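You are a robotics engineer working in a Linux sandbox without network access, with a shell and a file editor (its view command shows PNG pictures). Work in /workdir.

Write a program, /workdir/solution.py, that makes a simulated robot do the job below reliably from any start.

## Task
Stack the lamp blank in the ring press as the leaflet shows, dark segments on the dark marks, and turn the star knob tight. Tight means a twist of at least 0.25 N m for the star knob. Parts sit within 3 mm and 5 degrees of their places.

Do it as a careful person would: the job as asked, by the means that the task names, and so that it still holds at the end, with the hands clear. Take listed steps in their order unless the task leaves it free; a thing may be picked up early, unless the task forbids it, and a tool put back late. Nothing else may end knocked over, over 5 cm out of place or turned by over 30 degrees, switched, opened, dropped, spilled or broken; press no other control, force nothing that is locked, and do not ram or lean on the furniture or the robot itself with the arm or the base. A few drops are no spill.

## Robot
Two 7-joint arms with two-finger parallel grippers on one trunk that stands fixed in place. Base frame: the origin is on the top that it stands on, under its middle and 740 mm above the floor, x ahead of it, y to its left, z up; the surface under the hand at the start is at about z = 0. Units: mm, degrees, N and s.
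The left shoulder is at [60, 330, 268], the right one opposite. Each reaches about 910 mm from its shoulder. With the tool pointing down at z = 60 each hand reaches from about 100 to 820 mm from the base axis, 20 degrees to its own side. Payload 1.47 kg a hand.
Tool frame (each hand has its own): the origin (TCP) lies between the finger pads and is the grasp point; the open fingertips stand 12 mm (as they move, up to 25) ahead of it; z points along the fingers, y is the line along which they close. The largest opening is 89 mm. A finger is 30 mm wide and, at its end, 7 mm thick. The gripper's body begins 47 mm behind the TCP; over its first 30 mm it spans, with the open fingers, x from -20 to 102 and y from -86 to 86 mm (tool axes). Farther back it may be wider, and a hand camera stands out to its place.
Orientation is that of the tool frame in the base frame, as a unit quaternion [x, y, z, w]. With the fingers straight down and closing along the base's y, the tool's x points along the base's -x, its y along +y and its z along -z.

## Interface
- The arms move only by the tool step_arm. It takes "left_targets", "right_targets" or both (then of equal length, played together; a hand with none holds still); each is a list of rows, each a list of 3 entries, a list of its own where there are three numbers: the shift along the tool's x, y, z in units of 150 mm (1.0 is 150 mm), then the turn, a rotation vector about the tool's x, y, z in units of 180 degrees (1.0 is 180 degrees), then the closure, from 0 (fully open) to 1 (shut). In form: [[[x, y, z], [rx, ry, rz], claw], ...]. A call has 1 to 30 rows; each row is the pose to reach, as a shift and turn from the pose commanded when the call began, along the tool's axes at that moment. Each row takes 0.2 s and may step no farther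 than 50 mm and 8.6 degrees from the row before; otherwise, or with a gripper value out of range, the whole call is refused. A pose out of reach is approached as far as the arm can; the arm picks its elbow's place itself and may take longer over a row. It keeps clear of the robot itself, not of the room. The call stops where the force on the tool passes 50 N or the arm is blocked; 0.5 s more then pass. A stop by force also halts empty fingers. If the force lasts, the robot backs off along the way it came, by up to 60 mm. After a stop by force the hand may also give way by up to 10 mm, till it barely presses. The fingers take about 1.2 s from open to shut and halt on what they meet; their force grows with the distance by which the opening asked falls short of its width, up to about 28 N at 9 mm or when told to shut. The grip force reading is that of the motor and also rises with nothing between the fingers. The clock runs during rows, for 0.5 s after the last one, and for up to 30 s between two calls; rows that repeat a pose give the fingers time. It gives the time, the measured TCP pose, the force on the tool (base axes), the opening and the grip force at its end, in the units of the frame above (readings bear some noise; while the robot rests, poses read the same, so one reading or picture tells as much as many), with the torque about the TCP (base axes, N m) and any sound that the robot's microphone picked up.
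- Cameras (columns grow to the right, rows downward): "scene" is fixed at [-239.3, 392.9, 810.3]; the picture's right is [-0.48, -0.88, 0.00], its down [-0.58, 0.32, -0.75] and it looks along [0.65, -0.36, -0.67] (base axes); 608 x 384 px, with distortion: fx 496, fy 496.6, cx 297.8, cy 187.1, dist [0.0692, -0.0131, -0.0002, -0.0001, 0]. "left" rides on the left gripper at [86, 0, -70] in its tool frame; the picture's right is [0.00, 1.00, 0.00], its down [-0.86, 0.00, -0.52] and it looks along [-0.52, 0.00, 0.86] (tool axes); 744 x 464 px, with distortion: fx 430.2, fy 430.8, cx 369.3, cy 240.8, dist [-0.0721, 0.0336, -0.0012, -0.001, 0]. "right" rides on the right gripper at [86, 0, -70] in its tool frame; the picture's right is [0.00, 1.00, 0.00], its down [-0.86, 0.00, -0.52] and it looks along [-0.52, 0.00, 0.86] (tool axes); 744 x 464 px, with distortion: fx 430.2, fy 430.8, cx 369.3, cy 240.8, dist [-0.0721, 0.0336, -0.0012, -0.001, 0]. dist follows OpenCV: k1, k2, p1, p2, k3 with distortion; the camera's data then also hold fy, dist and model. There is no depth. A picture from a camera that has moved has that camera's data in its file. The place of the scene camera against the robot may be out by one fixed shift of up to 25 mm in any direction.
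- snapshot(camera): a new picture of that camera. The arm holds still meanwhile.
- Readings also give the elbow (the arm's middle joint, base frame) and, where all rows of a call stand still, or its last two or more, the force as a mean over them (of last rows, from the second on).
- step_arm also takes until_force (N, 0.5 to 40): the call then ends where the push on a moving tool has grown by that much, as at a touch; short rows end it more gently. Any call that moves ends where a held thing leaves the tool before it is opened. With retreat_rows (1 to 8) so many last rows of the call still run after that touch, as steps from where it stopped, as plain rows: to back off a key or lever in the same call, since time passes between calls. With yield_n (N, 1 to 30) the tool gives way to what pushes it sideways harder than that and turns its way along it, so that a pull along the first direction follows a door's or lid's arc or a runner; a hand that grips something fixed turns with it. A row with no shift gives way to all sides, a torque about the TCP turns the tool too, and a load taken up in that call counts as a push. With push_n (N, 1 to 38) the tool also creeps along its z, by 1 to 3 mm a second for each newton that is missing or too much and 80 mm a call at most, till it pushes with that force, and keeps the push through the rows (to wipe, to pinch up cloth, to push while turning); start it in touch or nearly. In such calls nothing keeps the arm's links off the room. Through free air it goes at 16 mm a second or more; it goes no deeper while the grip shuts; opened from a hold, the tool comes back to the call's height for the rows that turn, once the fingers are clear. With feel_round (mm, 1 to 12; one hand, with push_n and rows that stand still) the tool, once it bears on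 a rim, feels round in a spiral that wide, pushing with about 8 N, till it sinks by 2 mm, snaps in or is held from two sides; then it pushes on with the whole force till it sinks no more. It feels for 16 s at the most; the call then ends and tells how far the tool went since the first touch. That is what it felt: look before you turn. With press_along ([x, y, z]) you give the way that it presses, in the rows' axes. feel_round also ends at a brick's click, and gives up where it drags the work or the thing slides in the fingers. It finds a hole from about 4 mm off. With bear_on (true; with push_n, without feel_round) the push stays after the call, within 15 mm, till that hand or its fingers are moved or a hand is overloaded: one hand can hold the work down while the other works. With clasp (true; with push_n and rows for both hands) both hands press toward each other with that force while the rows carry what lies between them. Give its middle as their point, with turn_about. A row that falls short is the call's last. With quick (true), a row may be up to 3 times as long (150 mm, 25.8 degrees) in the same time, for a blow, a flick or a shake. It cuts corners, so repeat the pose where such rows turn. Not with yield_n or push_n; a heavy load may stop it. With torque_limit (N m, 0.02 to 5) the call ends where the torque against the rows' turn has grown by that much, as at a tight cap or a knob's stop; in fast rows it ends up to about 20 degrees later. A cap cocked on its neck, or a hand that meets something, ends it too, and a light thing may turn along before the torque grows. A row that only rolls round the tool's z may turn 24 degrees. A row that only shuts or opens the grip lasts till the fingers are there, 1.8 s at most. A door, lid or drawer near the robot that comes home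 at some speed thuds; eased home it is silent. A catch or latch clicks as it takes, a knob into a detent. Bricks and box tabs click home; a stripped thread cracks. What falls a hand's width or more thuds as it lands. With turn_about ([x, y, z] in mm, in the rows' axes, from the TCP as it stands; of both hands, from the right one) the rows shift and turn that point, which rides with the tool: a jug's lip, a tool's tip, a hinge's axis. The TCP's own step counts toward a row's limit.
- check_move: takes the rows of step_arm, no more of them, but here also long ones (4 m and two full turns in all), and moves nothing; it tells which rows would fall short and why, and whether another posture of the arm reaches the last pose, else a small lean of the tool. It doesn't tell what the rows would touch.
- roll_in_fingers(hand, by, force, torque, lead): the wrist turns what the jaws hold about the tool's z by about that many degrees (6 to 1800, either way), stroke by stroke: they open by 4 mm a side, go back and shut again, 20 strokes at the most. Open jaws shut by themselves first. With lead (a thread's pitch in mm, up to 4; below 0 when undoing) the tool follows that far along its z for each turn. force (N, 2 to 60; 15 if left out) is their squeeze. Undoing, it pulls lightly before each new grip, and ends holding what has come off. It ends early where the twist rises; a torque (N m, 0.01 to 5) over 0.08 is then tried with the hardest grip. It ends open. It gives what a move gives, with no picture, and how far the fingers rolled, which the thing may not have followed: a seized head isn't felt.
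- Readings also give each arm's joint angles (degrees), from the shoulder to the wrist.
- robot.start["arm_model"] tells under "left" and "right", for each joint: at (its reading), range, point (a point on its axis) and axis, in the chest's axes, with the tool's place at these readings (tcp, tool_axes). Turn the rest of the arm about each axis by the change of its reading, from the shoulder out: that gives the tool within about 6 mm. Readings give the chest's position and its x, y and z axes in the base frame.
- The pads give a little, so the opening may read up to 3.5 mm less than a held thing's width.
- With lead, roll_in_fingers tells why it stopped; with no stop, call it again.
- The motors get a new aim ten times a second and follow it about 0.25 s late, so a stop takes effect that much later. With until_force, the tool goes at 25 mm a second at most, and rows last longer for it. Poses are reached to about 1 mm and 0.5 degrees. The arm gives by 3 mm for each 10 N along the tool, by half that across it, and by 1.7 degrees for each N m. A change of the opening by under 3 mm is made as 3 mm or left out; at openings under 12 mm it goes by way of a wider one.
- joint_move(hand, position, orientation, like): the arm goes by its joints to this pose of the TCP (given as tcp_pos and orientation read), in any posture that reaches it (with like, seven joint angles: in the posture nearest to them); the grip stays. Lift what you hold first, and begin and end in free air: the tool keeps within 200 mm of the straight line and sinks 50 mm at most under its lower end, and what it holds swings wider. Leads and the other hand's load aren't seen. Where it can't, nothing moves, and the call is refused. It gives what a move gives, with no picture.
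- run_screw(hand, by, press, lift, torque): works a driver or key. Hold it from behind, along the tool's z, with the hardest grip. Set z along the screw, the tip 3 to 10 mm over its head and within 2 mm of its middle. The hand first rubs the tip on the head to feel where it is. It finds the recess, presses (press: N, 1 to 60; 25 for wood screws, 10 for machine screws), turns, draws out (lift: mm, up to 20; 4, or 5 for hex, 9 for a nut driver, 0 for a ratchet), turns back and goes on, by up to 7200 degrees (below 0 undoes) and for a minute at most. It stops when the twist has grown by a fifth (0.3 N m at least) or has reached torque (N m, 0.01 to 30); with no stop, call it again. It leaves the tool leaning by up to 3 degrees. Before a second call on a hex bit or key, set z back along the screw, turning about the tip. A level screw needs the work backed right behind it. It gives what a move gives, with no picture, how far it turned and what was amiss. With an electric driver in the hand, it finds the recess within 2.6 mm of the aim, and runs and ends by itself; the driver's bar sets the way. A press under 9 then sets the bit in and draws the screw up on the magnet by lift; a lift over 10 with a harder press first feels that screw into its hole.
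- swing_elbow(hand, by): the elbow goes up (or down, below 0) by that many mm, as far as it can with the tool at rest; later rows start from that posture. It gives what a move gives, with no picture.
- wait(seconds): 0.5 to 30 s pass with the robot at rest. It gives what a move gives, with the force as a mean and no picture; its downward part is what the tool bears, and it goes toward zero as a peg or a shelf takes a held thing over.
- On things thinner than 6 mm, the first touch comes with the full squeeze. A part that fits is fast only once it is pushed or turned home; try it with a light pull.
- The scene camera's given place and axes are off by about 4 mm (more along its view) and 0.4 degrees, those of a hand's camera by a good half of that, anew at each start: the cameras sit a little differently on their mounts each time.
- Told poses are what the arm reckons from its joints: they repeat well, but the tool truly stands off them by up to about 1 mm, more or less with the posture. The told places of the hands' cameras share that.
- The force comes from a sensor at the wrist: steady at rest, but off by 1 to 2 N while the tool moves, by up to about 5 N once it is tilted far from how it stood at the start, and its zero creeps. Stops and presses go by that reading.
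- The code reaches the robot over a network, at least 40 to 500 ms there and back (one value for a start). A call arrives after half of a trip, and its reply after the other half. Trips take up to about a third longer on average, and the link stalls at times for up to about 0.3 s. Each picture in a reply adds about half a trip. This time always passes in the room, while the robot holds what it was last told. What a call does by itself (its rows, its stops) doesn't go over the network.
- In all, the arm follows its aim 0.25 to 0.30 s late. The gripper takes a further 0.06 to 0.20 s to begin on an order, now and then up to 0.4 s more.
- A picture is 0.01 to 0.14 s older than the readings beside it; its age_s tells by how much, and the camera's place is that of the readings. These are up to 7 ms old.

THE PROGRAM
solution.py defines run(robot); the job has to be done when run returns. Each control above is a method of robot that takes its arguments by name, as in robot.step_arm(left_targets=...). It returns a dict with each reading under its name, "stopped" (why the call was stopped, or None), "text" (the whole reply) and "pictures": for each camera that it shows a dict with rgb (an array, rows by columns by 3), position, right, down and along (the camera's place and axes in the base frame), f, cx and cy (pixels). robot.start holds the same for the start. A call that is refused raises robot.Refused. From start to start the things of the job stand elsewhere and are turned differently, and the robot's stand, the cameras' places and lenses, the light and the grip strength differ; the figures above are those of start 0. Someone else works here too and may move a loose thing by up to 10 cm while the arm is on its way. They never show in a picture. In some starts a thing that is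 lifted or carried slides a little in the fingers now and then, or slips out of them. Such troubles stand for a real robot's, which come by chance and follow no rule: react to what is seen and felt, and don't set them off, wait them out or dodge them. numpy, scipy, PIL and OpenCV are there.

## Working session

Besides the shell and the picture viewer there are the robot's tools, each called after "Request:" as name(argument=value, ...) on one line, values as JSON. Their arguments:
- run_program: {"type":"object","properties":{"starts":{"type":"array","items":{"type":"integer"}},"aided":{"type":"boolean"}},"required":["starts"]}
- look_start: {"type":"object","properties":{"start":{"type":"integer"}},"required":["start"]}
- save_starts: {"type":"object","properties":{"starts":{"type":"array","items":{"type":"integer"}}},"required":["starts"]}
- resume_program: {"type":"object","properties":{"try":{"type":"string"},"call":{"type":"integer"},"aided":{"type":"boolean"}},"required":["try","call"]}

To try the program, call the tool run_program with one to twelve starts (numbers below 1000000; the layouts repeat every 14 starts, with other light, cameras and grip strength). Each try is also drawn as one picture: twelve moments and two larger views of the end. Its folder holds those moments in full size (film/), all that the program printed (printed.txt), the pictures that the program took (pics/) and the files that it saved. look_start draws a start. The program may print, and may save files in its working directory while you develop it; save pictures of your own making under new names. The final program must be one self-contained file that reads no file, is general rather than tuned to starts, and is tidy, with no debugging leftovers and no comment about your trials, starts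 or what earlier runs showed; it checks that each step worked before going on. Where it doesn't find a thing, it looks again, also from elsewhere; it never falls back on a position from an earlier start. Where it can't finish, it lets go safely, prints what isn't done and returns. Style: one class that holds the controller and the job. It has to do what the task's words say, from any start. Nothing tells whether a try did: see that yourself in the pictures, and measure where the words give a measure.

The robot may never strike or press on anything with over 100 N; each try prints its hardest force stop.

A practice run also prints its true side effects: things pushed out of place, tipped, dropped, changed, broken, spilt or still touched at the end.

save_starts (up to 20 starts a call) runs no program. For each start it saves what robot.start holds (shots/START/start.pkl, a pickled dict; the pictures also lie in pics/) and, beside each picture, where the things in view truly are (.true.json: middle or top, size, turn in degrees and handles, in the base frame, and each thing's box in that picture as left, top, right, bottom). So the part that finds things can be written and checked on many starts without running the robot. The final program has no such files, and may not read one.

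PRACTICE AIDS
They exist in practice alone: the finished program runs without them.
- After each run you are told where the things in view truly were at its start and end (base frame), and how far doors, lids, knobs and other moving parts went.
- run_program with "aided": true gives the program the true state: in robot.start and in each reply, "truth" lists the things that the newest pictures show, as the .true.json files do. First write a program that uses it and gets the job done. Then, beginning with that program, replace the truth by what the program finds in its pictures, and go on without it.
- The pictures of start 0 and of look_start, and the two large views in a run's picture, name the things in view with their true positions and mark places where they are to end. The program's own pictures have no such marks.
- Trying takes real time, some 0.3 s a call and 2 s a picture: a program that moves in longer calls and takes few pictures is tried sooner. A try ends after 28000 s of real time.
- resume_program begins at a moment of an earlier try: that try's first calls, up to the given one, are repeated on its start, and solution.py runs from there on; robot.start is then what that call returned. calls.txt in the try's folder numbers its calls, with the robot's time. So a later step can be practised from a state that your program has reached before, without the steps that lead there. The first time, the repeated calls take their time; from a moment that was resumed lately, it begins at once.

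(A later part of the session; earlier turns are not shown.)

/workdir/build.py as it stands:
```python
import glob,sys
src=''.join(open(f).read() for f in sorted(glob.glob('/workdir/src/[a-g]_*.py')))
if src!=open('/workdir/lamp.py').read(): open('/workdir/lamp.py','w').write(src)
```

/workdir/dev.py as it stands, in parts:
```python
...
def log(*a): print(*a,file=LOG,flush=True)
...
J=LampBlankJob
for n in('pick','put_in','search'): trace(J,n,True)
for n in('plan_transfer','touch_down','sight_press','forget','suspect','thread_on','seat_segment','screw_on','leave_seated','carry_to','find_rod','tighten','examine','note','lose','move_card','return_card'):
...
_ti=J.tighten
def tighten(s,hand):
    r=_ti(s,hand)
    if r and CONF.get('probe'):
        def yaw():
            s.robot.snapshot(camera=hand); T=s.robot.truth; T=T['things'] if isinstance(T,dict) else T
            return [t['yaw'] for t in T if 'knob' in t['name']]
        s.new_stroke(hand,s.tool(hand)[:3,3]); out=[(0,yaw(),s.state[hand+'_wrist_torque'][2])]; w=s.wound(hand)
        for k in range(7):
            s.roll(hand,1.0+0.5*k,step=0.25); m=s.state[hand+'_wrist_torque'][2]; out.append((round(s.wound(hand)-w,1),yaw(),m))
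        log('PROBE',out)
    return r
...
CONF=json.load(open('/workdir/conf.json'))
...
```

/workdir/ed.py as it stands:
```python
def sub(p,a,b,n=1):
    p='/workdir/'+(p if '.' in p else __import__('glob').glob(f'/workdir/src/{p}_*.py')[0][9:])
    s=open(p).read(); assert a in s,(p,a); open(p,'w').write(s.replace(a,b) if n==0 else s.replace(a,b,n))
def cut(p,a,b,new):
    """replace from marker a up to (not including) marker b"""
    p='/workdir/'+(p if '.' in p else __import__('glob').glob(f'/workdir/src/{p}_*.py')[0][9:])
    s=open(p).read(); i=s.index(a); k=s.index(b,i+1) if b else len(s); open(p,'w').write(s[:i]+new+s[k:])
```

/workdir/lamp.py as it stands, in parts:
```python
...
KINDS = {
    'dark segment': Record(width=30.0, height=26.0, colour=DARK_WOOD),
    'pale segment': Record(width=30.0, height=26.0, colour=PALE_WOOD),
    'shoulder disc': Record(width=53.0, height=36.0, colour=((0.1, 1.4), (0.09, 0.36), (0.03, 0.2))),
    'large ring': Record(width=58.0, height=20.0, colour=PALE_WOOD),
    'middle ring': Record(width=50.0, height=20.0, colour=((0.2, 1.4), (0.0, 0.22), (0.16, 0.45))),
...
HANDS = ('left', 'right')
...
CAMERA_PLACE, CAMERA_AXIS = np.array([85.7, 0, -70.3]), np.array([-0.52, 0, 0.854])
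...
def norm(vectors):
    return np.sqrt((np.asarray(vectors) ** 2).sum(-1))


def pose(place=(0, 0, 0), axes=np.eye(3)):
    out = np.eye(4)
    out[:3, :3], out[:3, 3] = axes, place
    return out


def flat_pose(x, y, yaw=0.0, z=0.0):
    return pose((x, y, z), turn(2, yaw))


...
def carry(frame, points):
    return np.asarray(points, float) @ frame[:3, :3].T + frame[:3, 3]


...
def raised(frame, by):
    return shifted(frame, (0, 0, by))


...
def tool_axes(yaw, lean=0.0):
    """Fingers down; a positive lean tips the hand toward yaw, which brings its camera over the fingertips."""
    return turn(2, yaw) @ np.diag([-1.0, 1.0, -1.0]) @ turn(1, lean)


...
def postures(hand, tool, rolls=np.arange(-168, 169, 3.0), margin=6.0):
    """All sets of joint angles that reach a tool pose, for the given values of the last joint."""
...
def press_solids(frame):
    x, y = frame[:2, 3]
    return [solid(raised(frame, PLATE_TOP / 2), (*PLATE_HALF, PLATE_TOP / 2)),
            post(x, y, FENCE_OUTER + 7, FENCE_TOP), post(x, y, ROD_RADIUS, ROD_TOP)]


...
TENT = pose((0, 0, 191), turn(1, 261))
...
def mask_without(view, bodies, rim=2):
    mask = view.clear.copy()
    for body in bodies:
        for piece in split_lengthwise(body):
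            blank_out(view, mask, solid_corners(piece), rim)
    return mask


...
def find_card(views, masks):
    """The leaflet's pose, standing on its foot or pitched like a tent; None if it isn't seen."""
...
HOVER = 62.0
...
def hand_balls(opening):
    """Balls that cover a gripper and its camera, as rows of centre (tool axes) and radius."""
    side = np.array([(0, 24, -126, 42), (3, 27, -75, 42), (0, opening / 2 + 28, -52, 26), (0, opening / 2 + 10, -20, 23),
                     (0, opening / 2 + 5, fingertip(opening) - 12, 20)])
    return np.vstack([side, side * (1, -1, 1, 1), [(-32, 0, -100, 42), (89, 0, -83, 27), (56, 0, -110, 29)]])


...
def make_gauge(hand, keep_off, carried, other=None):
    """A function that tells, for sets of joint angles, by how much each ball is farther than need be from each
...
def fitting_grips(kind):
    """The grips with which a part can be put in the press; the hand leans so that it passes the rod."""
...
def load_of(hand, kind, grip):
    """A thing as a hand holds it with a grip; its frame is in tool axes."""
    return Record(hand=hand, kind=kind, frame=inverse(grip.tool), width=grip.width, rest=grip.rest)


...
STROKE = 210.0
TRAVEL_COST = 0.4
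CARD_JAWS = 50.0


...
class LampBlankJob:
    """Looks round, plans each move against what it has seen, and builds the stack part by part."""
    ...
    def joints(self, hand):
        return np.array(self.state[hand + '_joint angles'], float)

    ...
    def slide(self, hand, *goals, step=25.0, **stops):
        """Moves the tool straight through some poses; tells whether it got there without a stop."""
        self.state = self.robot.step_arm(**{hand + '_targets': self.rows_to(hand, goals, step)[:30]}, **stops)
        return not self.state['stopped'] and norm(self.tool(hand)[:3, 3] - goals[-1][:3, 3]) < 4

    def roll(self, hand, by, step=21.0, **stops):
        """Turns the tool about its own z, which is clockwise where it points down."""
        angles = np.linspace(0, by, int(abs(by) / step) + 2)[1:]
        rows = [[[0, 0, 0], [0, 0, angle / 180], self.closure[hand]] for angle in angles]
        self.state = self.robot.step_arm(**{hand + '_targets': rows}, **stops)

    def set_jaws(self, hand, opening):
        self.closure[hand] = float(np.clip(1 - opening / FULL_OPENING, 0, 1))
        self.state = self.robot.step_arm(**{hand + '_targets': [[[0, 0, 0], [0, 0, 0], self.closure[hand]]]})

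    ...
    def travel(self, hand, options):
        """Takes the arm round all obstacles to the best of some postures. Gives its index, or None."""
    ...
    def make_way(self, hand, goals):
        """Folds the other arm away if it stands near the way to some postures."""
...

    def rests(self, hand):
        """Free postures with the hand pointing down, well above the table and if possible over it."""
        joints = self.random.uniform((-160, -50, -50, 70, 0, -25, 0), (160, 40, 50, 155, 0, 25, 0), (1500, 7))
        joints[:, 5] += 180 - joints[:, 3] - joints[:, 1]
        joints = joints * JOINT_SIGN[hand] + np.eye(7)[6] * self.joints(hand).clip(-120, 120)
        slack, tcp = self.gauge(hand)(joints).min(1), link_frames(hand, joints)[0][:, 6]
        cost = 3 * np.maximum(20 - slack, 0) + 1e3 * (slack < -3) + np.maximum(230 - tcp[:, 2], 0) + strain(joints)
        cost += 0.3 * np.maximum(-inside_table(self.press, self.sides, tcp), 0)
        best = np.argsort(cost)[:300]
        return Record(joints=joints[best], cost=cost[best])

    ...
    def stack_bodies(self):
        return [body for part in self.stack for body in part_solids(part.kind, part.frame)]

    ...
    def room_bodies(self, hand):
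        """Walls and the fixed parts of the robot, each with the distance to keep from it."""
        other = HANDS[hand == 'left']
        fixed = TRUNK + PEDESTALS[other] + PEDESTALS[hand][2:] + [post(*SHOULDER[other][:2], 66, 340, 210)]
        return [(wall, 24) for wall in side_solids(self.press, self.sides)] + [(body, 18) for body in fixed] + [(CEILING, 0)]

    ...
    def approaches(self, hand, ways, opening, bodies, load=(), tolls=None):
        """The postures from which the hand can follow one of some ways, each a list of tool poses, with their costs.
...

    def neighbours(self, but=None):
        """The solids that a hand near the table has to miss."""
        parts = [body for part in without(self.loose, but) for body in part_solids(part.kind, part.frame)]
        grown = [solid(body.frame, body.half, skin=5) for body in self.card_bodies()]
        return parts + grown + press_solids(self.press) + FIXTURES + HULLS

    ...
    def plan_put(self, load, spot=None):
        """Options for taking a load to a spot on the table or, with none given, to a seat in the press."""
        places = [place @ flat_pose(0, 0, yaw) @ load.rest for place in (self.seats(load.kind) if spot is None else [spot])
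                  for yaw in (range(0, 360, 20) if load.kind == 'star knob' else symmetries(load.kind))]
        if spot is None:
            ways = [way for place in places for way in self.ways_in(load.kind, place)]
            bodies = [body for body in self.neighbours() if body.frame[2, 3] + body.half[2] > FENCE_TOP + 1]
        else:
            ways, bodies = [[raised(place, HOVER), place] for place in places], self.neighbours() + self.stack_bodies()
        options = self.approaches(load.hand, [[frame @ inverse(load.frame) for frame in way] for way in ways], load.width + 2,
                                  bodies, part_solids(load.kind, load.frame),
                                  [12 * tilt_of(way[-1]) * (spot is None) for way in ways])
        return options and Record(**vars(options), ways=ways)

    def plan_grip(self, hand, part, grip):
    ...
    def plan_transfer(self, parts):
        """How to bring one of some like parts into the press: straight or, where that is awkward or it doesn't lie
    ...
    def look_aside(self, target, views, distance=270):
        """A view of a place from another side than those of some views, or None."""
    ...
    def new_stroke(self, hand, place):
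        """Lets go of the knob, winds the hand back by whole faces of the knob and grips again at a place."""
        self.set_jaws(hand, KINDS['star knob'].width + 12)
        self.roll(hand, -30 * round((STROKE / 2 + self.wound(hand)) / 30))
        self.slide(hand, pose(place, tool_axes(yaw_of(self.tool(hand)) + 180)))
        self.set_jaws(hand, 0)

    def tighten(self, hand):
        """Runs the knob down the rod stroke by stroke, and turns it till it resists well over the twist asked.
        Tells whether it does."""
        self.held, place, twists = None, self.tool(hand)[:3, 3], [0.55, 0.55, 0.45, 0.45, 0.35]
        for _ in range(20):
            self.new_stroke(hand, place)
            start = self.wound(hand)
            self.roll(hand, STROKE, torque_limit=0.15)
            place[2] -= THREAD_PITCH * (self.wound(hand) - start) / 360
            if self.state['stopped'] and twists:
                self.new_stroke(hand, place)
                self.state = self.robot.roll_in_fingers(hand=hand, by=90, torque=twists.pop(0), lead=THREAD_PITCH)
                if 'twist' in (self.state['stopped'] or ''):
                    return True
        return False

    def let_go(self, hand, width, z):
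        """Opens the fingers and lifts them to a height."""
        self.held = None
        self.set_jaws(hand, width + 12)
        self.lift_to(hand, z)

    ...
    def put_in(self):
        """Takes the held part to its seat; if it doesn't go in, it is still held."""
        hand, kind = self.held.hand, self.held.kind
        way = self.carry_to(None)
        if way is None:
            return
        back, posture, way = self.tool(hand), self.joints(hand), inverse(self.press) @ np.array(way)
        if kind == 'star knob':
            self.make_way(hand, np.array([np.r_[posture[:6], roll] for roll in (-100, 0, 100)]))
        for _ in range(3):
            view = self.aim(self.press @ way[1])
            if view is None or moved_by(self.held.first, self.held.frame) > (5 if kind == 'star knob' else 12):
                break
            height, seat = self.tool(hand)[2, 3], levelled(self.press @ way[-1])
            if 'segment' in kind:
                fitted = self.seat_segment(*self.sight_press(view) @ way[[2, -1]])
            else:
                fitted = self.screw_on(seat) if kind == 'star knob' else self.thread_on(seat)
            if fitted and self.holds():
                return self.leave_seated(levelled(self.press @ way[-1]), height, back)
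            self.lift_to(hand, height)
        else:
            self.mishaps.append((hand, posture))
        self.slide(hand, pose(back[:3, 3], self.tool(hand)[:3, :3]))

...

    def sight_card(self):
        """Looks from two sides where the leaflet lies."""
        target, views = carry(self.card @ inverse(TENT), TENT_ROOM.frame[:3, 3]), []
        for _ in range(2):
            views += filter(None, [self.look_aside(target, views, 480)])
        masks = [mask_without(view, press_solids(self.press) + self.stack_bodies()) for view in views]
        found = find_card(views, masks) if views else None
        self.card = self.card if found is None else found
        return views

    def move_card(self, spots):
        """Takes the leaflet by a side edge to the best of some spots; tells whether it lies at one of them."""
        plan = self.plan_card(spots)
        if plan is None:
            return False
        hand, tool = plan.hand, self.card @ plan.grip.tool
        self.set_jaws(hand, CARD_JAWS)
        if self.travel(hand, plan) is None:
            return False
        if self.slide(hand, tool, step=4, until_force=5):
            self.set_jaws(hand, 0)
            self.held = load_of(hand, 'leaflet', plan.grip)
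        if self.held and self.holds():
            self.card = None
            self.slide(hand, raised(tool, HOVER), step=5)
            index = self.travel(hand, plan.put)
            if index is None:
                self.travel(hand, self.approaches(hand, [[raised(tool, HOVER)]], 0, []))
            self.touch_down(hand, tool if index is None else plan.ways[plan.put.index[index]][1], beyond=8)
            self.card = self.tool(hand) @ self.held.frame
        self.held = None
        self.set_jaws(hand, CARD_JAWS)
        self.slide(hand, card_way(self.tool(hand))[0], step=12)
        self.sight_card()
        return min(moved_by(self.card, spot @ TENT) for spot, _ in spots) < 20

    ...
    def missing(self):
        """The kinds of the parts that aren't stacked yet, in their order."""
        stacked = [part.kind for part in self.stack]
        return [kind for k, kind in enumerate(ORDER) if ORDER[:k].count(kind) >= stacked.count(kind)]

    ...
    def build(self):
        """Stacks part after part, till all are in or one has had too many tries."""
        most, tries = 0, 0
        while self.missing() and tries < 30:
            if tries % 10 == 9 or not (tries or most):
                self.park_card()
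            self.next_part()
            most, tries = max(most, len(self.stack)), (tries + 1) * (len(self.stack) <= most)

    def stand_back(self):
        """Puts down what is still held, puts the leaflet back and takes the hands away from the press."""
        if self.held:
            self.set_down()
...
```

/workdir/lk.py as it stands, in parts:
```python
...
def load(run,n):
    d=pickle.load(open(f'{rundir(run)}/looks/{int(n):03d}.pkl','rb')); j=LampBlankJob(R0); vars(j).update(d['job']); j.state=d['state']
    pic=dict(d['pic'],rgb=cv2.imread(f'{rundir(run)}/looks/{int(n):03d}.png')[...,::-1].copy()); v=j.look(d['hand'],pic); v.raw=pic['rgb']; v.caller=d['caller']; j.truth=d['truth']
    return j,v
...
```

View /workdir/pics/a.png

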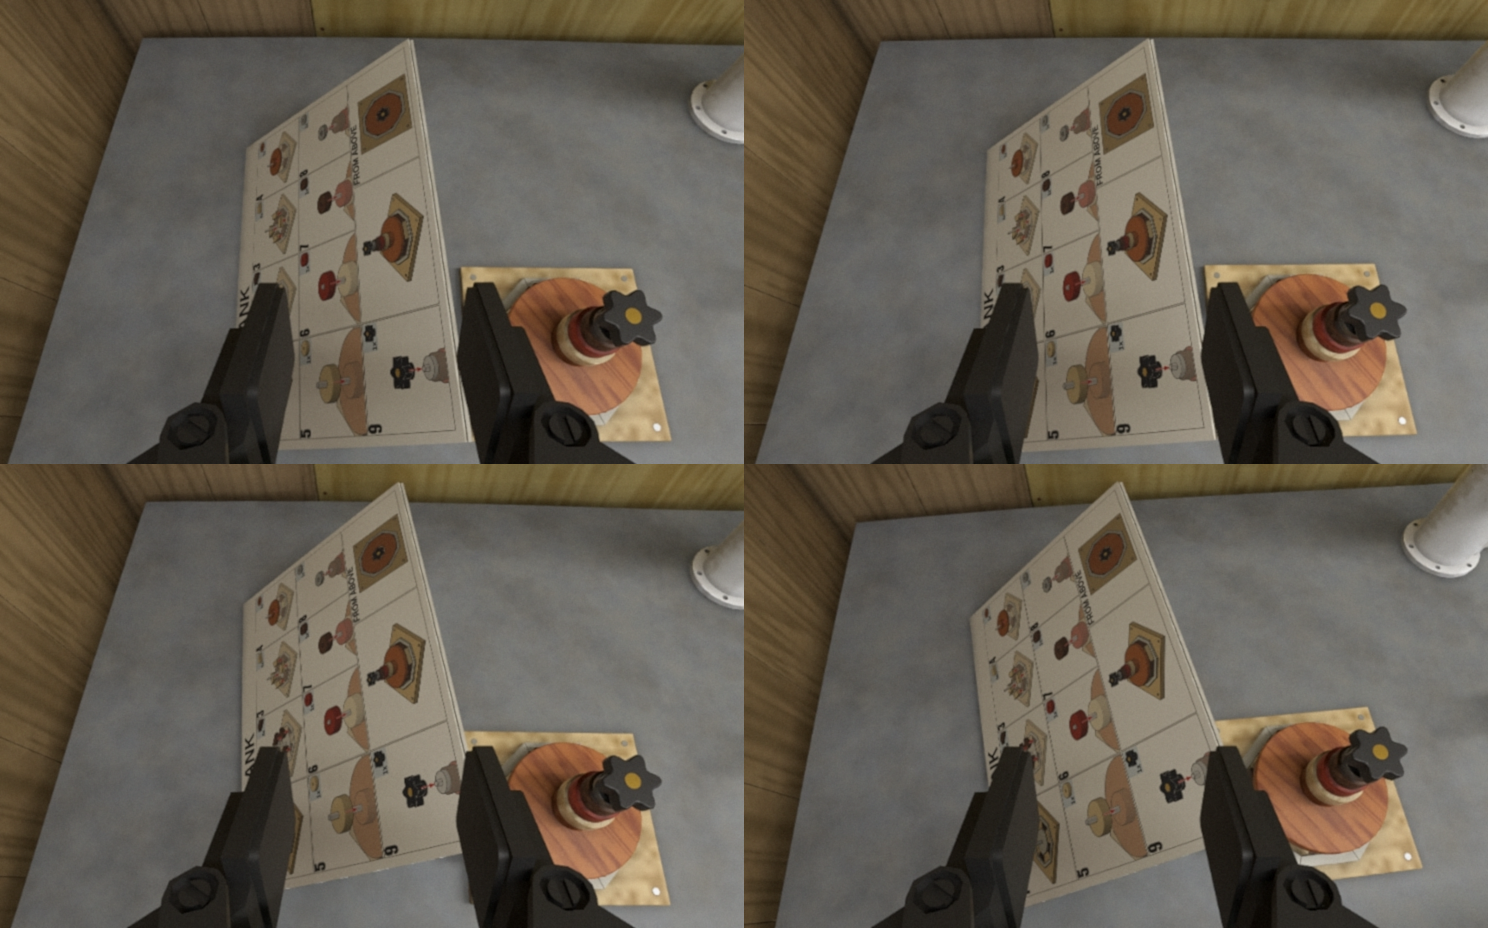

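View /workdir/runs/048_start143/film.png

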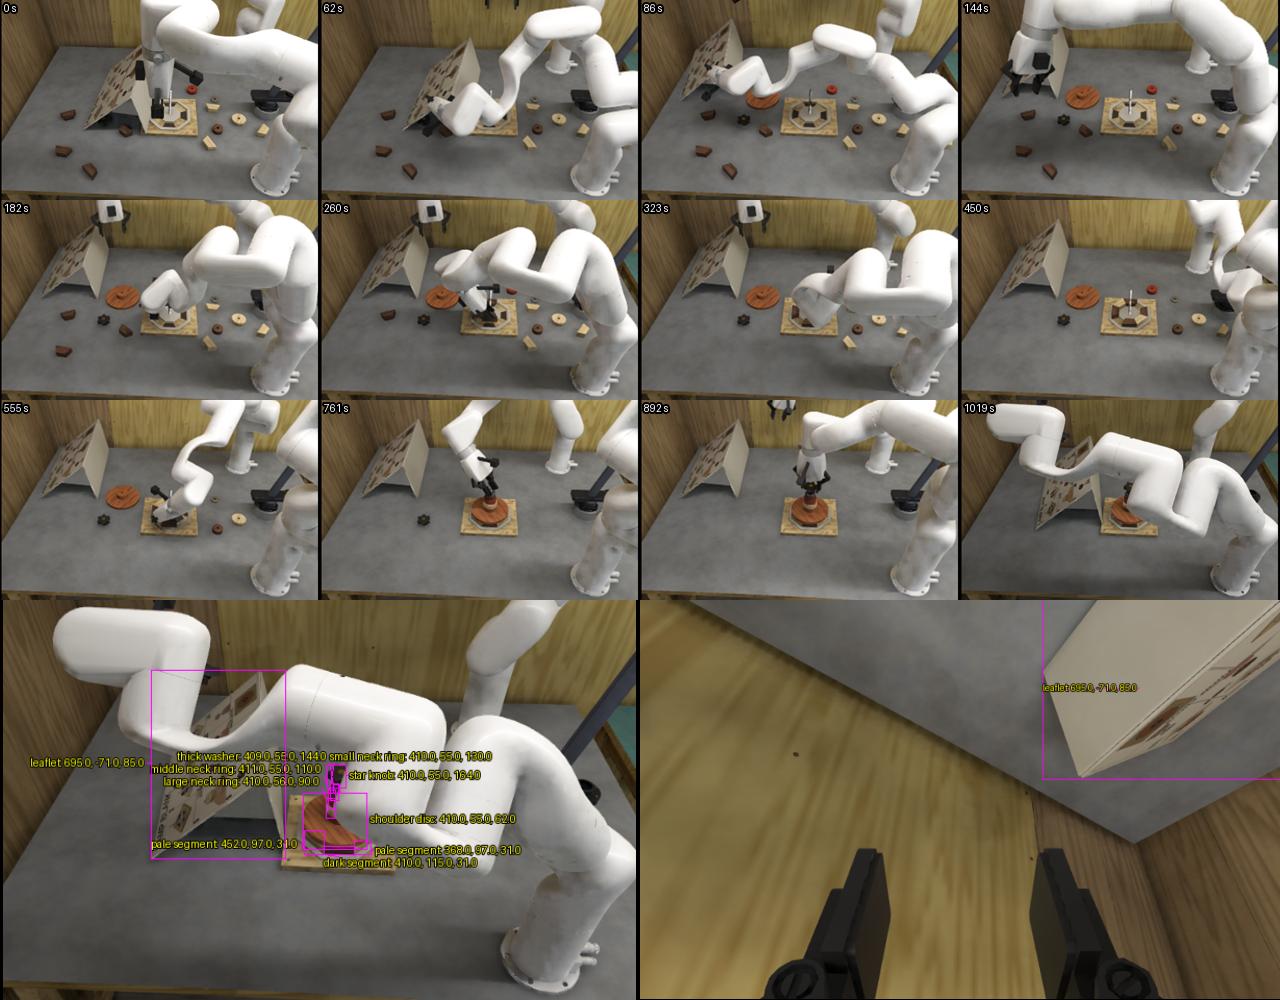

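```bash
cd /workdir; grep -n "^TENT\|^def card_solids" -A7 src/*.py | head -50; grep -n "^def find_card" -B32 -A45 src/*.py | cut -d- -f3- | cut -c1-170
```

```text
src/a_geo.py:311:def card_solids(frame):
src/a_geo.py-312-    """The leaflet: a foot along its -x from the fold, which is its y axis, and a face that leans over the foot."""
src/a_geo.py-313-    face = frame @ pose((0, 0, 7), turn(1, CARD_FOLD))
src/a_geo.py-314-    return [solid(face @ pose((-CARD_FACE / 2, 0, 0)), (CARD_FACE / 2, CARD_WIDTH / 2, 3)),
src/a_geo.py-315-            solid(frame @ pose((-CARD_FOOT / 2, 0, 1)), (CARD_FOOT / 2, CARD_WIDTH / 2, 2))]
src/a_geo.py-316-
src/a_geo.py-317-
src/a_geo.py-318-# The leaflet's pose where it lies pitched like a tent with its fold over the origin, and the room that it then takes.
src/a_geo.py:319:TENT = pose((0, 0, 191), turn(1, 261))
src/a_geo.py:320:TENT_ROOM = solid(pose((-105, 0, 95)), (135, CARD_WIDTH / 2, 95))
src/a_geo.py-321-
src/a_geo.py-322-TRUNK = [post(0, 0, 46, 48), solid(pose((-10, 0, 78)), (82, 31, 34)),
src/a_geo.py-323-         solid(pose((-77.5, 0, 410), turn(1, -14.5)), (0, 0, 335), 23), solid(pose((-170, 0, 800)), (80, 80, 80))]
src/a_geo.py-324-PEDESTALS = {hand: [post(*SHOULDER[hand][:2], 65, 14), post(*SHOULDER[hand][:2], 49, 210),
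src/a_geo.py-325-                    solid(flat_pose(*SHOULDER[hand][:2] - (70, 0), z=35), (30, 25, 25))] for hand in HANDS}
src/a_geo.py-326-FIXTURES = PEDESTALS['left'] + PEDESTALS['right'] + TRUNK
src/a_geo.py-327-# The robot keeps its hands 20 mm off a hull round each pedestal.


# ---------------------------------------------------------------- finding things

def paper_image(view):
    """Rises from the table, the floor and the walls to the leaflet's paper; its print is mostly closed over."""
    bright, warm = tones(cv2.blur(view.rgb, (3, 3)))
    paper = np.log(bright + 0.1) + 3 * np.minimum(warm, 0.12 - warm)
    return cv2.GaussianBlur(cv2.morphologyEx(paper, cv2.MORPH_CLOSE, np.ones((9, 9), np.uint8)), (0, 0), 3)


def card_edges(panels, spacing):
    """The outlines of the leaflet's face and, for two panels, of its foot, less the fold between them."""
    edges = []
    for panel in card_solids(np.eye(4))[:panels]:
        rows = edges_of(oblong(*panel.half[:2]), 0, spacing, (0, 0.3, 0.9))
        edges.append(carry_edges(panel.frame, rows[(rows[:, 4] < 0.5) | (panels == 1)]))
    return np.vstack(edges)


src/d_find.py:21:def find_card(views, masks):
    """The leaflet's pose, standing on its foot or pitched like a tent; None if it isn't seen."""
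    images = [paper_image(view) for view in views]
    masks = [cv2.erode(mask, np.ones((15, 15), np.uint8)) for mask in masks]
    step, rim, half, origin, slopes, guesses = 8.0, 46, 776.0, flat_pose(250, 0), {}, []
    for pitch, panels in ((0.0, 1), (258.0, 2)):
        rest, edges = pose(axes=turn(1, pitch)), card_edges(panels, 30)
        rest = raised(rest, 7 - carry(rest, edges[:, :3])[:, 2].min())
        points = carry(rest, edges[:, :3])
        inward = np.where(np.abs(edges[:, 4:5]) > 0.5, (1, 0, 0), (0, 1, 0)) * np.sign(points.mean(0) - points)
        for z in set(points[:, 2].round()):
            grid, total, count = level_grid(origin, half + rim * step, step, z), 0, 0
            for view, image, mask in zip(views, images, masks):
                pixels = project(view, grid)
                slope, seen = np.array(np.gradient(sample(image, pixels))[::-1]), sample(mask, pixels).astype(np.float32)
                total, count = total + seen * slope / (np.hypot(*slope) + 0.05), count + seen
            slopes[z] = total / (count + 0.5)
        size, scores = round(2 * half / step) + 1, []
        for yaw in range(0, 360, 3):
            total = np.zeros((size, size), np.float32)
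            for (x, y, z), (dx, dy, _) in zip(points @ turn(2, yaw).T, (inward @ turn(2, yaw).T).astype(np.float32)):
                row, column = round(y / step) + rim, round(x / step) + rim
                slope = slopes[z.round()][:, row:row + size, column:column + size]
                total += dx * slope[0] + dy * slope[1]
            _, score, _, (column, row) = cv2.minMaxLoc(total / len(points))
            scores.append((score, origin @ flat_pose(column * step - half, row * step - half, yaw) @ rest))
        guesses += sorted(scores, key=lambda item: -item[0])[:3]
    fits = [(score, *refit_card(views, masks, guess, (12, 9, 6, 4, 3, 2, 2))) for score, guess in guesses]
    _, frame, share, count = max(fits, key=lambda fit: fit[0] * fit[2] * fit[3] / (fit[3] + 40))
    return frame if share > 0.5 and count > 50 else None


def refit_card(views, masks, frame, reaches):
    """Moves the leaflet onto its edges; only where it stands on its foot is it taken to lie flat."""
    if tilt_of(frame) < 3:
        return fit_edges(views, masks, card_edges(1, 8), frame, ON_TABLE, reaches)
    return fit_edges(views, masks, card_edges(2, 8), frame, (8, 8, 8, 1, 2, 4), reaches)


def find_table(views, masks, press):
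    """For each of the press's four sides, how far off the table ends and whether a wall may stand there."""
    images, step, sides = [tones(view.rgb)[1] for view in views], 3.0, []
    distances = np.arange(150, 1100, step)
    for k in range(4):
        x, y = np.meshgrid(distances, np.arange(-600, 601, 6.0))
        warm, count = mosaic(views, images, masks, carry(press @ flat_pose(0, 0, 90 * k), np.stack([x, y, 0 * x], -1)))
```

```bash
cd /workdir; cat > /tmp/e7.py <<'EOF'
from ed import *
cut('g','''    def sight_card(self):''','''    def move_card(self, spots):''','''    def sight_card(self):
        """Looks from two sides where the leaflet lies, and from more if these don't show it."""
        over_ridge, views = raised(self.card, 15)[:3, 3], []
        for _ in range(4):
            views += filter(None, [self.look_aside(over_ridge, views, 380)])
            masks = [mask_without(view, press_solids(self.press) + self.stack_bodies()) for view in views]
            found = find_card(views, masks) if len(views) > 1 else None
            if found is not None:
                self.card = found
                return

''')
sub('f','''    def neighbours(self, but=None):''','''    def cramp(self, hand, joints):
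        """A cost for postures in which the hand has little room to turn round its own z."""
        room = make_gauge(hand, self.room_bodies(hand), hand_balls(KNOB_JAWS))
        slack = [room(np.c_[joints[:, :6], np.full(len(joints), roll)]).min(1) for roll in range(-120, 121, 40)]
        return 12 * np.maximum(45 - np.min(slack, 0), 0)

    def neighbours(self, but=None):''')
sub('f','''CARD_JAWS = 50.0
''','''CARD_JAWS, KNOB_JAWS = 50.0, 68.0
''')
sub('f','''        return options and Record(**vars(options), ways=ways)
''','''        if options and spot is None and load.kind == 'star knob':
            options.cost += self.cramp(load.hand, options.joints)
        return options and Record(**vars(options), ways=ways)
''')
sub('g','''        self.set_jaws(hand, KINDS['star knob'].width + 12)
''','''        self.set_jaws(hand, KNOB_JAWS)
''')
sub('g','''            self.roll(hand, STROKE, torque_limit=0.15)
''','''            if start > -STROKE / 6:
                break
            self.roll(hand, STROKE, torque_limit=0.15)
''')
sub('g','''        Tells whether it does."""
        self.held, place, twists''','''        Tells whether it does; it gives up where the hand can't be wound back."""
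        self.held, place, twists''')
sub('g','''    def let_go(self, hand, width, z):''','''    def tighten_anew(self):
        """Reaches for the knob on the rod with the hand that has most room to turn it, and tightens it."""
        tool, plans = raised(self.stack[-1].frame, 4) @ fitting_grips('star knob')[0].tool, []
        ways = [[raised(turned, HOVER), turned] for turned in (tool @ flat_pose(0, 0, yaw) for yaw in range(0, 360, 30))]
        for hand in HANDS:
            options = self.approaches(hand, ways, KNOB_JAWS, [])
            if options:
                options.cost += self.cramp(hand, options.joints)
                plans.append((hand, options))
        for hand, options in sorted(plans, key=lambda plan: plan[1].cost.min())[:1]:
            self.set_jaws(hand, KNOB_JAWS)
            index = self.travel(hand, options)
            if index is not None:
                self.mishaps.append((hand, self.joints(hand)))
                self.make_way_to_turn(hand)
                self.tight = self.slide(hand, ways[options.index[index]][1], step=4, until_force=6) and self.tighten(hand)
                self.let_go(hand, KINDS['star knob'].width, tool[2, 3] + HOVER)

    def let_go(self, hand, width, z):''')
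sub('g','''            self.make_way(hand, np.array([np.r_[posture[:6], roll] for roll in (-100, 0, 100)]))
''','''            self.make_way_to_turn(hand)
''')
sub('f','''    def rests(self, hand):''','''    def make_way_to_turn(self, hand):
        """Folds the other arm away if it stands near what a hand sweeps as it turns round its own z."""
        self.make_way(hand, np.array([np.r_[self.joints(hand)[:6], roll] for roll in (-100, 0, 100)]))

    def rests(self, hand):''')
sub('g','''            most, tries = max(most, len(self.stack)), (tries + 1) * (len(self.stack) <= most)
''','''            most, tries = max(most, len(self.stack)), (tries + 1) * (len(self.stack) <= most)
        for _ in range(3):
            if not self.missing() and not self.tight:
                self.tighten_anew()
''')
sub('g','''        """Stacks part after part, till all are in or one has had too many tries."""''','''        """Stacks part after part, till all are in or one has had too many tries, and sees to it that the knob is tight."""''')
EOF
PYTHONPATH=.:$PYTHONPATH python3 /tmp/e7.py; python3 build.py; cat > t50.py <<'EOF'
import sys,pickle,glob,numpy as np,time
from lamp import *
np.set_printoptions(precision=0,suppress=True,linewidth=200)
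def job(run,n):
    D=pickle.load(open(f'runs/{run}/looks/{n:03d}.pkl','rb')); j=LampBlankJob.__new__(LampBlankJob); vars(j).update(D['job']); j.state=D['state']; return j
if __name__=='__main__':
    for run in ('048_start148','048_start141','048_start146','048_start142','047_start126','047_start125'):
        st=[f for f in sorted(glob.glob(f'runs/{run}/states/*.pkl')) if len(pickle.load(open(f,'rb'))['stack'])==13][0]
        n=int(st[-7:-4]); look=max(int(f[-7:-4]) for f in glob.glob(f'runs/{run}/looks/*.pkl') if int(f[-7:-4])<=n)
        j=job(run,look); vars(j).update(pickle.load(open(st,'rb')))
        j.state={**j.state,'left_joint angles':[76.2,-30.5,-40.8,107.1,-19.4,96.6,-142.6],'right_joint angles':[55.3,-17.3,-16.6,101.6,-5,95.1,-141]}
        for h in HANDS:
            o=j.plan_put(load_of(h,'star knob',fitting_grips('star knob')[0])); print(run,h,o and (o.cost.min().round(),o.joints[o.cost.argmin()]))
        t=time.time(); p=j.plan_transfer([p for p in j.loose if p.kind=='star knob']); print('  plan',p.hand,p.total.round(),p.spot is not None and p.spot[:2,3],f'{time.time()-t:.0f}s')
    j=job('048_start143',509); views=[]
    def look_from(tools,tolls):
        best=[]
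        for h in HANDS:
            o=j.approaches(h,[[t] for t in tools],50,[],tolls=tolls)
            if o: k=o.cost.argmin(); best.append((o.cost[k],h,tools[o.index[k]]))
        c,h,t=min(best,key=lambda b:b[0]); print(c.round(),h,carry(t,CAMERA_PLACE),t[:3,:3]@CAMERA_AXIS*10); return 0,Record(frame=pose(carry(t,CAMERA_PLACE)))
    j.look_from=look_from
    for card in (j.card,flat_pose(775,-248,180)@TENT):
        j.card=card; views=[]
        for _ in range(4): views.append(j.look_aside(raised(j.card,15)[:3,3],views,380))
EOF
python3 t50.py
```

```text
048_start148 left (np.float64(183.0), array([  68.,  -68.,  -17.,  159.,  -16.,   88., -108.]))
048_start148 right (np.float64(657.0), array([ 67.,  17.,  10.,  94.,  -3.,  70., -12.]))
  plan left 233.0 False 1s
048_start141 left (np.float64(497.0), array([ 84.,  13., -10.,  99.,   2.,  68.,  84.]))
048_start141 right (np.float64(26.0), array([ 78., -66., -21., 158., -19.,  87.,   0.]))
  plan right 124.0 False 1s
048_start146 left (np.float64(0.0), array([107., -80., -47., 145., -48., 105., -69.]))
048_start146 right (np.float64(0.0), array([109.,  36., -60.,  83.,  31.,  79.,  18.]))
  plan left 146.0 False 1s
048_start142 left (np.float64(0.0), array([137., -73., -50., 142., -48.,  99., -87.]))
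048_start142 right (np.float64(0.0), array([-24.,  34., 106., 120., -34.,  74., -69.]))
  plan left 88.0 False 1s
047_start126 left (np.float64(0.0), array([112.,  38., -95., 109.,  39.,  78., 126.]))
047_start126 right (np.float64(0.0), array([ 102.,   59.,  -95.,   90.,   59.,   94., -111.]))
  plan left 82.0 False 1s
047_start125 left (np.float64(0.0), array([112.,  38., -95., 109.,  39.,  78., 126.]))
047_start125 right (np.float64(0.0), array([ 102.,   59.,  -95.,   90.,   59.,   94., -111.]))
  plan right 94.0 [450. 270.] 2s
0.0 left [306. -65. 514.] [ 6.  1. -8.]
18.0 left [584. 199. 514.] [-1. -6. -8.]
37.0 right [ 552. -280.  514.] [-0.  6. -8.]
293.0 right [359. 114. 514.] [ 5. -4. -8.]
0.0 left [ 689. -122.  554.] [ 2. -3. -9.]
64.0 right [ 572. -377.  500.] [ 5.  3. -8.]
388.0 right [ 557. -146.  500.] [ 6. -3. -8.]
603.0 right [ 563. -363.  500.] [ 6.  3. -8.]
```

```bash
cd /workdir; sed -n '455,470p' runs/048_start148/calls.txt | cut -c1-300; awk '/screw_on/{f=1} f' runs/047_start134/log.txt | grep -v "^  #.* step_ . 1 " | cut -c1-260 | head -30; grep -B12 "screw_on" runs/047_start134/log.txt | cut -c1-200
```

```text
455 859.0 s snapshot
456 861.0 s step_arm
457 862.0 s step_arm
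458 864.6 s step_arm
459 867.5 s step_arm
460 869.0 s step_arm
461 871.2 s step_arm
462 873.7 s step_arm
463 874.7 s step_arm
464 876.8 s step_arm
465 880.2 s step_arm
466 881.5 s step_arm
467 882.5 s step_arm
468 883.4 s step_arm
469 885.5 s step_arm
470 887.3 s step_arm
 screw_on[(195.7,209.7,149.0 y-169.9 t0.0)] -> True [18s]
  #483 t914 step_ l 9  p[194.3 209.4 188.5] F[-0.4 -0.5  0.1] M[ 9. -7. -1.] op68.4 g0.0  
  #486 t922 step_ l 11 {'torque_limit': 0.15} p[194.8 209.8 187.5] F[-1.  -1.   0.1] M[13. -4.  0.] op55.2 g27.5  
  #488 t927 step_ l 13  p[195.3 210.3 188. ] F[-0.5 -0.6  0.1] M[10. -9. -1.] op68.0 g0.1  left hand out of reach, approached as far as the arm can: row 13 (row 13: the arm would meet the robot's body; short by 0.0 mm and 6.0 degrees)
  #491 t933 step_ l 11 {'torque_limit': 0.15} p[194.6 209.9 185.9] F[-0.4 -1.3 -0.1] M[ 9. -8.  1.] op56.8 g27.5  
  #493 t938 step_ l 12  p[195.6 210.1 186.6] F[-0.6 -0.2  0. ] M[  3. -11.  -1.] op68.4 g0.1  
  #496 t945 step_ l 11 {'torque_limit': 0.15} p[195.5 210.6 185.8] F[0.8 4.6 1.7] M[ -1. -10.   3.] op56.8 g26.7  
  #498 t949 step_ l 9  p[194.7 209.7 185.9] F[-0.3 -0.7 -0.4] M[11. -7. -1.] op67.7 g0.1  
  #501 t956 step_ l 11 {'torque_limit': 0.15} p[195.4 210.1 185.1] F[1.4 2.5 0.1] M[ 24. -14.   2.] op56.8 g27.2  
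  #503 t960 step_ l 11  p[194.9 209.8 186. ] F[-0.5 -0.6  0.2] M[  8. -10.  -1.] op68.4 g0.1  
  #506 t967 step_ l 11 {'torque_limit': 0.15} p[195.1 209.9 184.5] F[ 1.1 -1.7 -2.7] M[  9. -10.  -5.] op56.4 g27.5  
  #508 t972 step_ l 11  p[195.4 209.8 185.3] F[-0.6 -0.7 -0.4] M[ 10. -11.  -1.] op67.7 g0.1  
  #511 t979 step_ l 11 {'torque_limit': 0.15} p[194.7 209.7 183.5] F[ 1.  -1.1 -2.8] M[  2. -12.  -5.] op56.8 g27.4  
  #513 t984 step_ l 11  p[194.8 210.1 184.1] F[-0.5 -0.7  0.2] M[ 11. -10.  -1.] op68.0 g0.0  
  #516 t991 step_ l 11 {'torque_limit': 0.15} p[195.  210.1 182.7] F[ 1.  -5.  -0.2] M[ 77. -10.  -1.] op56.0 g27.2  
  #518 t996 step_ l 11  p[194.8 209.4 183.7] F[-0.6 -0.5  0.1] M[  9. -12.  -1.] op67.7 g0.1  
  #521 t1002 step_ l 11 {'torque_limit': 0.15} p[194.1 209.9 181.4] F[-5.2 -5.8  0.3] M[ 69. -12.  -4.] op56.0 g27.4  
  #523 t1007 step_ l 11  p[195.6 210.  182.9] F[-0.6 -0.7 -0.4] M[ 11. -11.  -1.] op67.7 g0.1  
  #526 t1013 step_ l 11 {'torque_limit': 0.15} p[194.5 210.  180.3] F[-2.   1.8 -0.2] M[-88. -40.   2.] op55.2 g27.5  
  #528 t1018 step_ l 11  p[195.1 209.7 182.6] F[-0.8 -0.7  0.1] M[ 11. -14.  -1.] op68.4 g0.1  
  #531 t1023 step_ l 11 {'torque_limit': 0.15} p[194.8 209.8 180.6] F[ 0.1 -0.2  0.1] M[-37.  12. -33.] op56.0 g26.9 STOP stopped in row 5 (left hand): the torque grew by the amount asked 
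  #533 t1026 step_ l 5  p[194.8 209.9 180.4] F[-0.6 -0.9 -0.4] M[ 15. -11.  -2.] op67.7 g0.1  
  #536 t1042 roll_ l  {'by': 90, 'torque': 0.55, 'lead': 1.5} p[195.7 211.1 178.4] F[-0.9 -1.   0. ] M[ 14. -17.  -1.] op69.2 g0.1 STOP the twist at the wrist rose to the torque asked for fingers rolled: 10.0 | strokes: 2 | stopped: the twist at the wrist rose
 tighten[left] -> True [132s]
  #538 t1044 step_ l 4  p[195.4 211.8 216. ] F[-0.7 -0.9 -0.3] M[ 13. -14.  -2.] op69.2 g0.0  
  #539 t1046 step_ l 2  p[194.7 209.5 241.6] F[-0.8 -1.2 -0.1] M[ 18. -14.  -1.] op69.2 g0.0  
 leave_seated[(195.7,209.7,149.0 y-169.9 t0.0) 215.80 (195.2,209.8,241.1 y-49.9 t179.9)] -> None [134s]
 put_in -> None [166s]
 return_card[] -> True
  #540 t1047 joint l  dq0 p[240.4 153.1 328.9] F[-0.7 -0.4 -0.3] M[  7. -14.  -2.] op69.2 g0.1  
  #473 t893 joint l  dq5 p[195.2 209.8 241.1] F[ 0.  -0.6 -0.4] M[ 9. -2. -1.] op55.5 g27.5  
 carry_to[None] -> [(195.7,209.7,205.5 y-169.9 t0.0) (195.7,209.7,180.5 y-169.9 t0.0) (195.7,209.7,149.0 y-169.9 t0.0)] [9s]
  #474 t894 step_ l 1  p[195.2 210.1 215.8] F[ 0.2 -0.5 -0.2] M[7. 2. 0.] op55.5 g27.4  
  #475 look left by check_hold
 fit_hold change [ 0.  -0.3  0.  -0.  -0.   0. ] world (195.8,209.9,180.1 y-169.9 t0.0) true [195.0, 210.0, 195.0] yaw70 tilt0
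  #476 t897 step_ l 4  p[195.  210.3 216.2] F[-0.2 -0.8 -0.5] M[13. -4. -1.] op55.5 g27.5  
  #477 t898 step_ l 1  p[196.2 209.5 202.7] F[ 0.  -0.7 -0.3] M[10. -2. -1.] op55.5 g26.9  
  #478 t900 step_ l 12 {'until_force': 3} p[196.  209.5 196.4] F[-1.  -0.2 -0.1] M[ 7. -4. -1.] op55.5 g27.1 STOP stopped in row 8 (left hand): the force on the tool changed by as much as was asked 
 touch_down[left (195.4,209.2,192.2 y20.8 t179.9) 3] -> 4.20
  #479 t906 step_ l 5 {'push_n': 8, 'feel_round': 4} p[194.4 209.8 191.2] F[ 1.8 -5.3 -1. ] M[65. -1. -6.] op55.5 g26.5 STOP stopped in row 5 (left hand): it sank and bears again, or is held from two 
  #480 t909 step_ l 11 {'push_n': 4} p[194.9 209.9 188.6] F[4.  4.7 4.6] M[-11.   8.   0.] op55.2 g26.6  
  #481 t910 step_ l 14 {'until_force': 4} p[195.1 209.9 187.9] F[-1.1  2.8 -2.7] M[-69.   0.   3.] op55.2 g26.4 STOP stopped in row 1 (left hand): the force on the tool changed by as much as was asked
 screw_on[(195.7,209.7,149.0 y-169.9 t0.0)] -> True [18s]
```

```bash
cd /workdir; cat > t51.py <<'EOF'
from t50 import *
for run,n,h,qs in (('048_start148',456,'left',([93,-83,-37,165,-37,95],[68,-68,-17,159,-16,88],[45,-62,0,158,0,84])),('048_start148',456,'right',([67,17,10,94,-3,70],)),('048_start141',None,'right',([94,-76,-36,164,-35,89],[78,-66,-21,158,-19,87])),('048_start141',None,'left',([84,13,-10,99,2,68],))):
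    n=n or max(int(f[-7:-4]) for f in glob.glob(f'runs/{run}/looks/*.pkl'))
    j=job(run,n); room=make_gauge(h,j.room_bodies(h),hand_balls(68))
    for z in (241,192,180):
        P=np.vstack([postures(h,pose((*j.press[:2,3],z),tool_axes(y))) for y in range(0,360,20)])
        for q in qs:
            p=P[norm(P[:,:6]-q).argmin()]
            g=room(np.array([np.r_[p[:6],r*JOINT_SIGN[h][6]] for r in range(-150,151,15)]))
            print(run,h,z,p[:6],g[:,1:].min(1).clip(-99,99),'steady',g[0,0].round())
EOF
python3 t51.py
```

```text
048_start148 left 241 [ 96. -80. -31. 157. -30. 100.] [35. 31. 33. 41. 53. 65. 61. 60. 60. 63. 58. 45. 35. 31. 33. 41. 53. 38. 23. 17. 20.] steady 64.0
048_start148 left 241 [ 68. -68. -17. 159. -16.  88.] [51. 39. 32. 32. 37. 47. 61. 63. 60. 60. 62. 65. 51. 39. 32. 32. 37. 47. 46. 29. 18.] steady 121.0
048_start148 left 241 [ 43. -65.  -1. 160.  -1.  85.] [36. 51. 42. 34. 31. 35. 44. 57. 64. 61. 60. 61. 62. 51. 42. 34. 31. 35. 44. 38. 29.] steady 139.0
048_start148 left 192 [ 93. -83. -37. 165. -37.  95.] [35. 31. 33. 41. 53. 50. 46. 45. 45. 49. 54. 45. 35. 31. 33. 41. 47. 25.  9.  1.  5.] steady 92.0
048_start148 left 192 [ 66. -70. -20. 167. -19.  82.] [51. 39. 32. 31. 37. 47. 53. 48. 45. 45. 47. 51. 51. 39. 32. 31. 37. 47. 35. 16.  3.] steady 163.0
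048_start148 left 192 [ 43. -66.  -1. 168.  -1.  78.] [24. 45. 42. 34. 31. 35. 44. 55. 49. 46. 45. 46. 50. 51. 42. 34. 31. 35. 42. 26. 15.] steady 183.0
048_start148 left 180 [ 92. -84. -38. 167. -38.  94.] [38. 34. 36. 44. 55. 49. 45. 43. 44. 47. 53. 47. 38. 34. 36. 44. 46. 25.  9.  1.  5.] steady 100.0
048_start148 left 180 [ 65. -70. -20. 169. -19.  80.] [49. 43. 35. 34. 39. 49. 52. 47. 44. 43. 45. 50. 54. 43. 35. 34. 39. 49. 36. 17.  4.] steady 176.0
048_start148 left 180 [ 43. -66.  -1. 170.  -1.  76.] [24. 45. 45. 36. 34. 38. 47. 52. 48. 44. 43. 45. 49. 52. 45. 36. 34. 38. 42. 25. 15.] steady 195.0
048_start148 right 241 [67. 17. 10. 94. -3. 70.] [  9.  12.  21.  22.   1. -14. -19. -13.   2.  23.  20.  12.   9.  12.  21.  33.  28.  24.  23.  24.  28.] steady 233.0
048_start148 right 192 [ 69.  18.   9. 100.  -3.  62.] [  9.  12.  21.  22.   1. -14. -19. -13.   2.  23.  20.  12.   9.  12.  21.  33.  28.  24.  23.  24.  28.] steady 278.0
048_start148 right 180 [ 69.  19.   8. 101.  -3.  61.] [  9.  12.  21.  22.   1. -14. -19. -13.   2.  23.  20.  12.   9.  12.  21.  33.  28.  24.  23.  24.  28.] steady 288.0
048_start141 right 241 [ 96. -74. -30. 156. -29.  95.] [30. 29. 38. 55. 62. 51. 45. 45. 51. 62. 75. 75. 72. 72. 74. 76. 62. 51. 45. 45. 51.] steady 91.0
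048_start141 right 241 [ 78. -66. -21. 158. -19.  87.] [29. 38. 53. 63. 52. 46. 45. 50. 61. 74. 75. 72. 72. 74. 77. 63. 52. 46. 45. 50. 61.] steady 129.0
048_start141 right 192 [ 93. -76. -36. 164. -35.  89.] [16. 16. 26. 44. 62. 51. 45. 45. 51. 61. 66. 61. 58. 58. 61. 65. 62. 51. 45. 45. 51.] steady 127.0
048_start141 right 192 [ 76. -67. -25. 166. -23.  80.] [15. 25. 42. 63. 52. 45. 45. 50. 61. 66. 61. 58. 58. 60. 65. 63. 52. 45. 45. 50. 61.] steady 173.0
048_start141 right 180 [ 93. -77. -38. 166. -36.  88.] [16. 16. 26. 43. 64. 54. 48. 48. 53. 64. 64. 60. 57. 57. 59. 64. 64. 54. 48. 48. 53.] steady 137.0
048_start141 right 180 [ 74. -67. -25. 168. -23.  78.] [16. 26. 43. 61. 54. 48. 48. 53. 61. 61. 60. 57. 57. 59. 61. 61. 54. 48. 48. 53. 61.] steady 188.0
048_start141 left 241 [84. 13. -9. 99.  2. 68.] [41. 37. 36. 37. 41. 46. 34. 25. 22. 25. 34. 34. 14. -0. -6. -0. 14. 35. 34. 25. 22.] steady 242.0
048_start141 left 192 [ 82.  15.  -7. 105.   2.  61.] [41. 37. 36. 37. 41. 46. 34. 25. 22. 25. 34. 34. 14. -0. -6. -0. 14. 35. 34. 25. 22.] steady 286.0
048_start141 left 180 [ 86.  16. -12. 106.   4.  59.] [42. 38. 36. 37. 41. 47. 35. 26. 22. 25. 33. 36. 15.  0. -6. -1. 13. 33. 35. 26. 22.] steady 297.0
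```

```bash
cd /workdir; python3 - <<'EOF'
s=open('dev.py').read()
s=s.replace('''def tighten(s,hand):
    r=_ti(s,hand)''','''SKIPPED=[]
def tighten(s,hand):
    if not SKIPPED and any(os.getcwd().endswith(f'start{k}') for k in CONF.get('skip_tighten',())):
        SKIPPED.append(1); s.held=None; log('SKIPPED tighten'); return False
    log('  tighten from',s.joints(hand)); r=_ti(s,hand); log('  tighten to',s.joints(hand))''')
s=s.replace("for n in('pick','put_in','search'):","for n in('pick','put_in','search','tighten_anew'):")
open('dev.py','w').write(s)
EOF
echo '{"skip_tighten":[176,169,149,156,160,171]}' > conf.json
```

```text
(no output)
```

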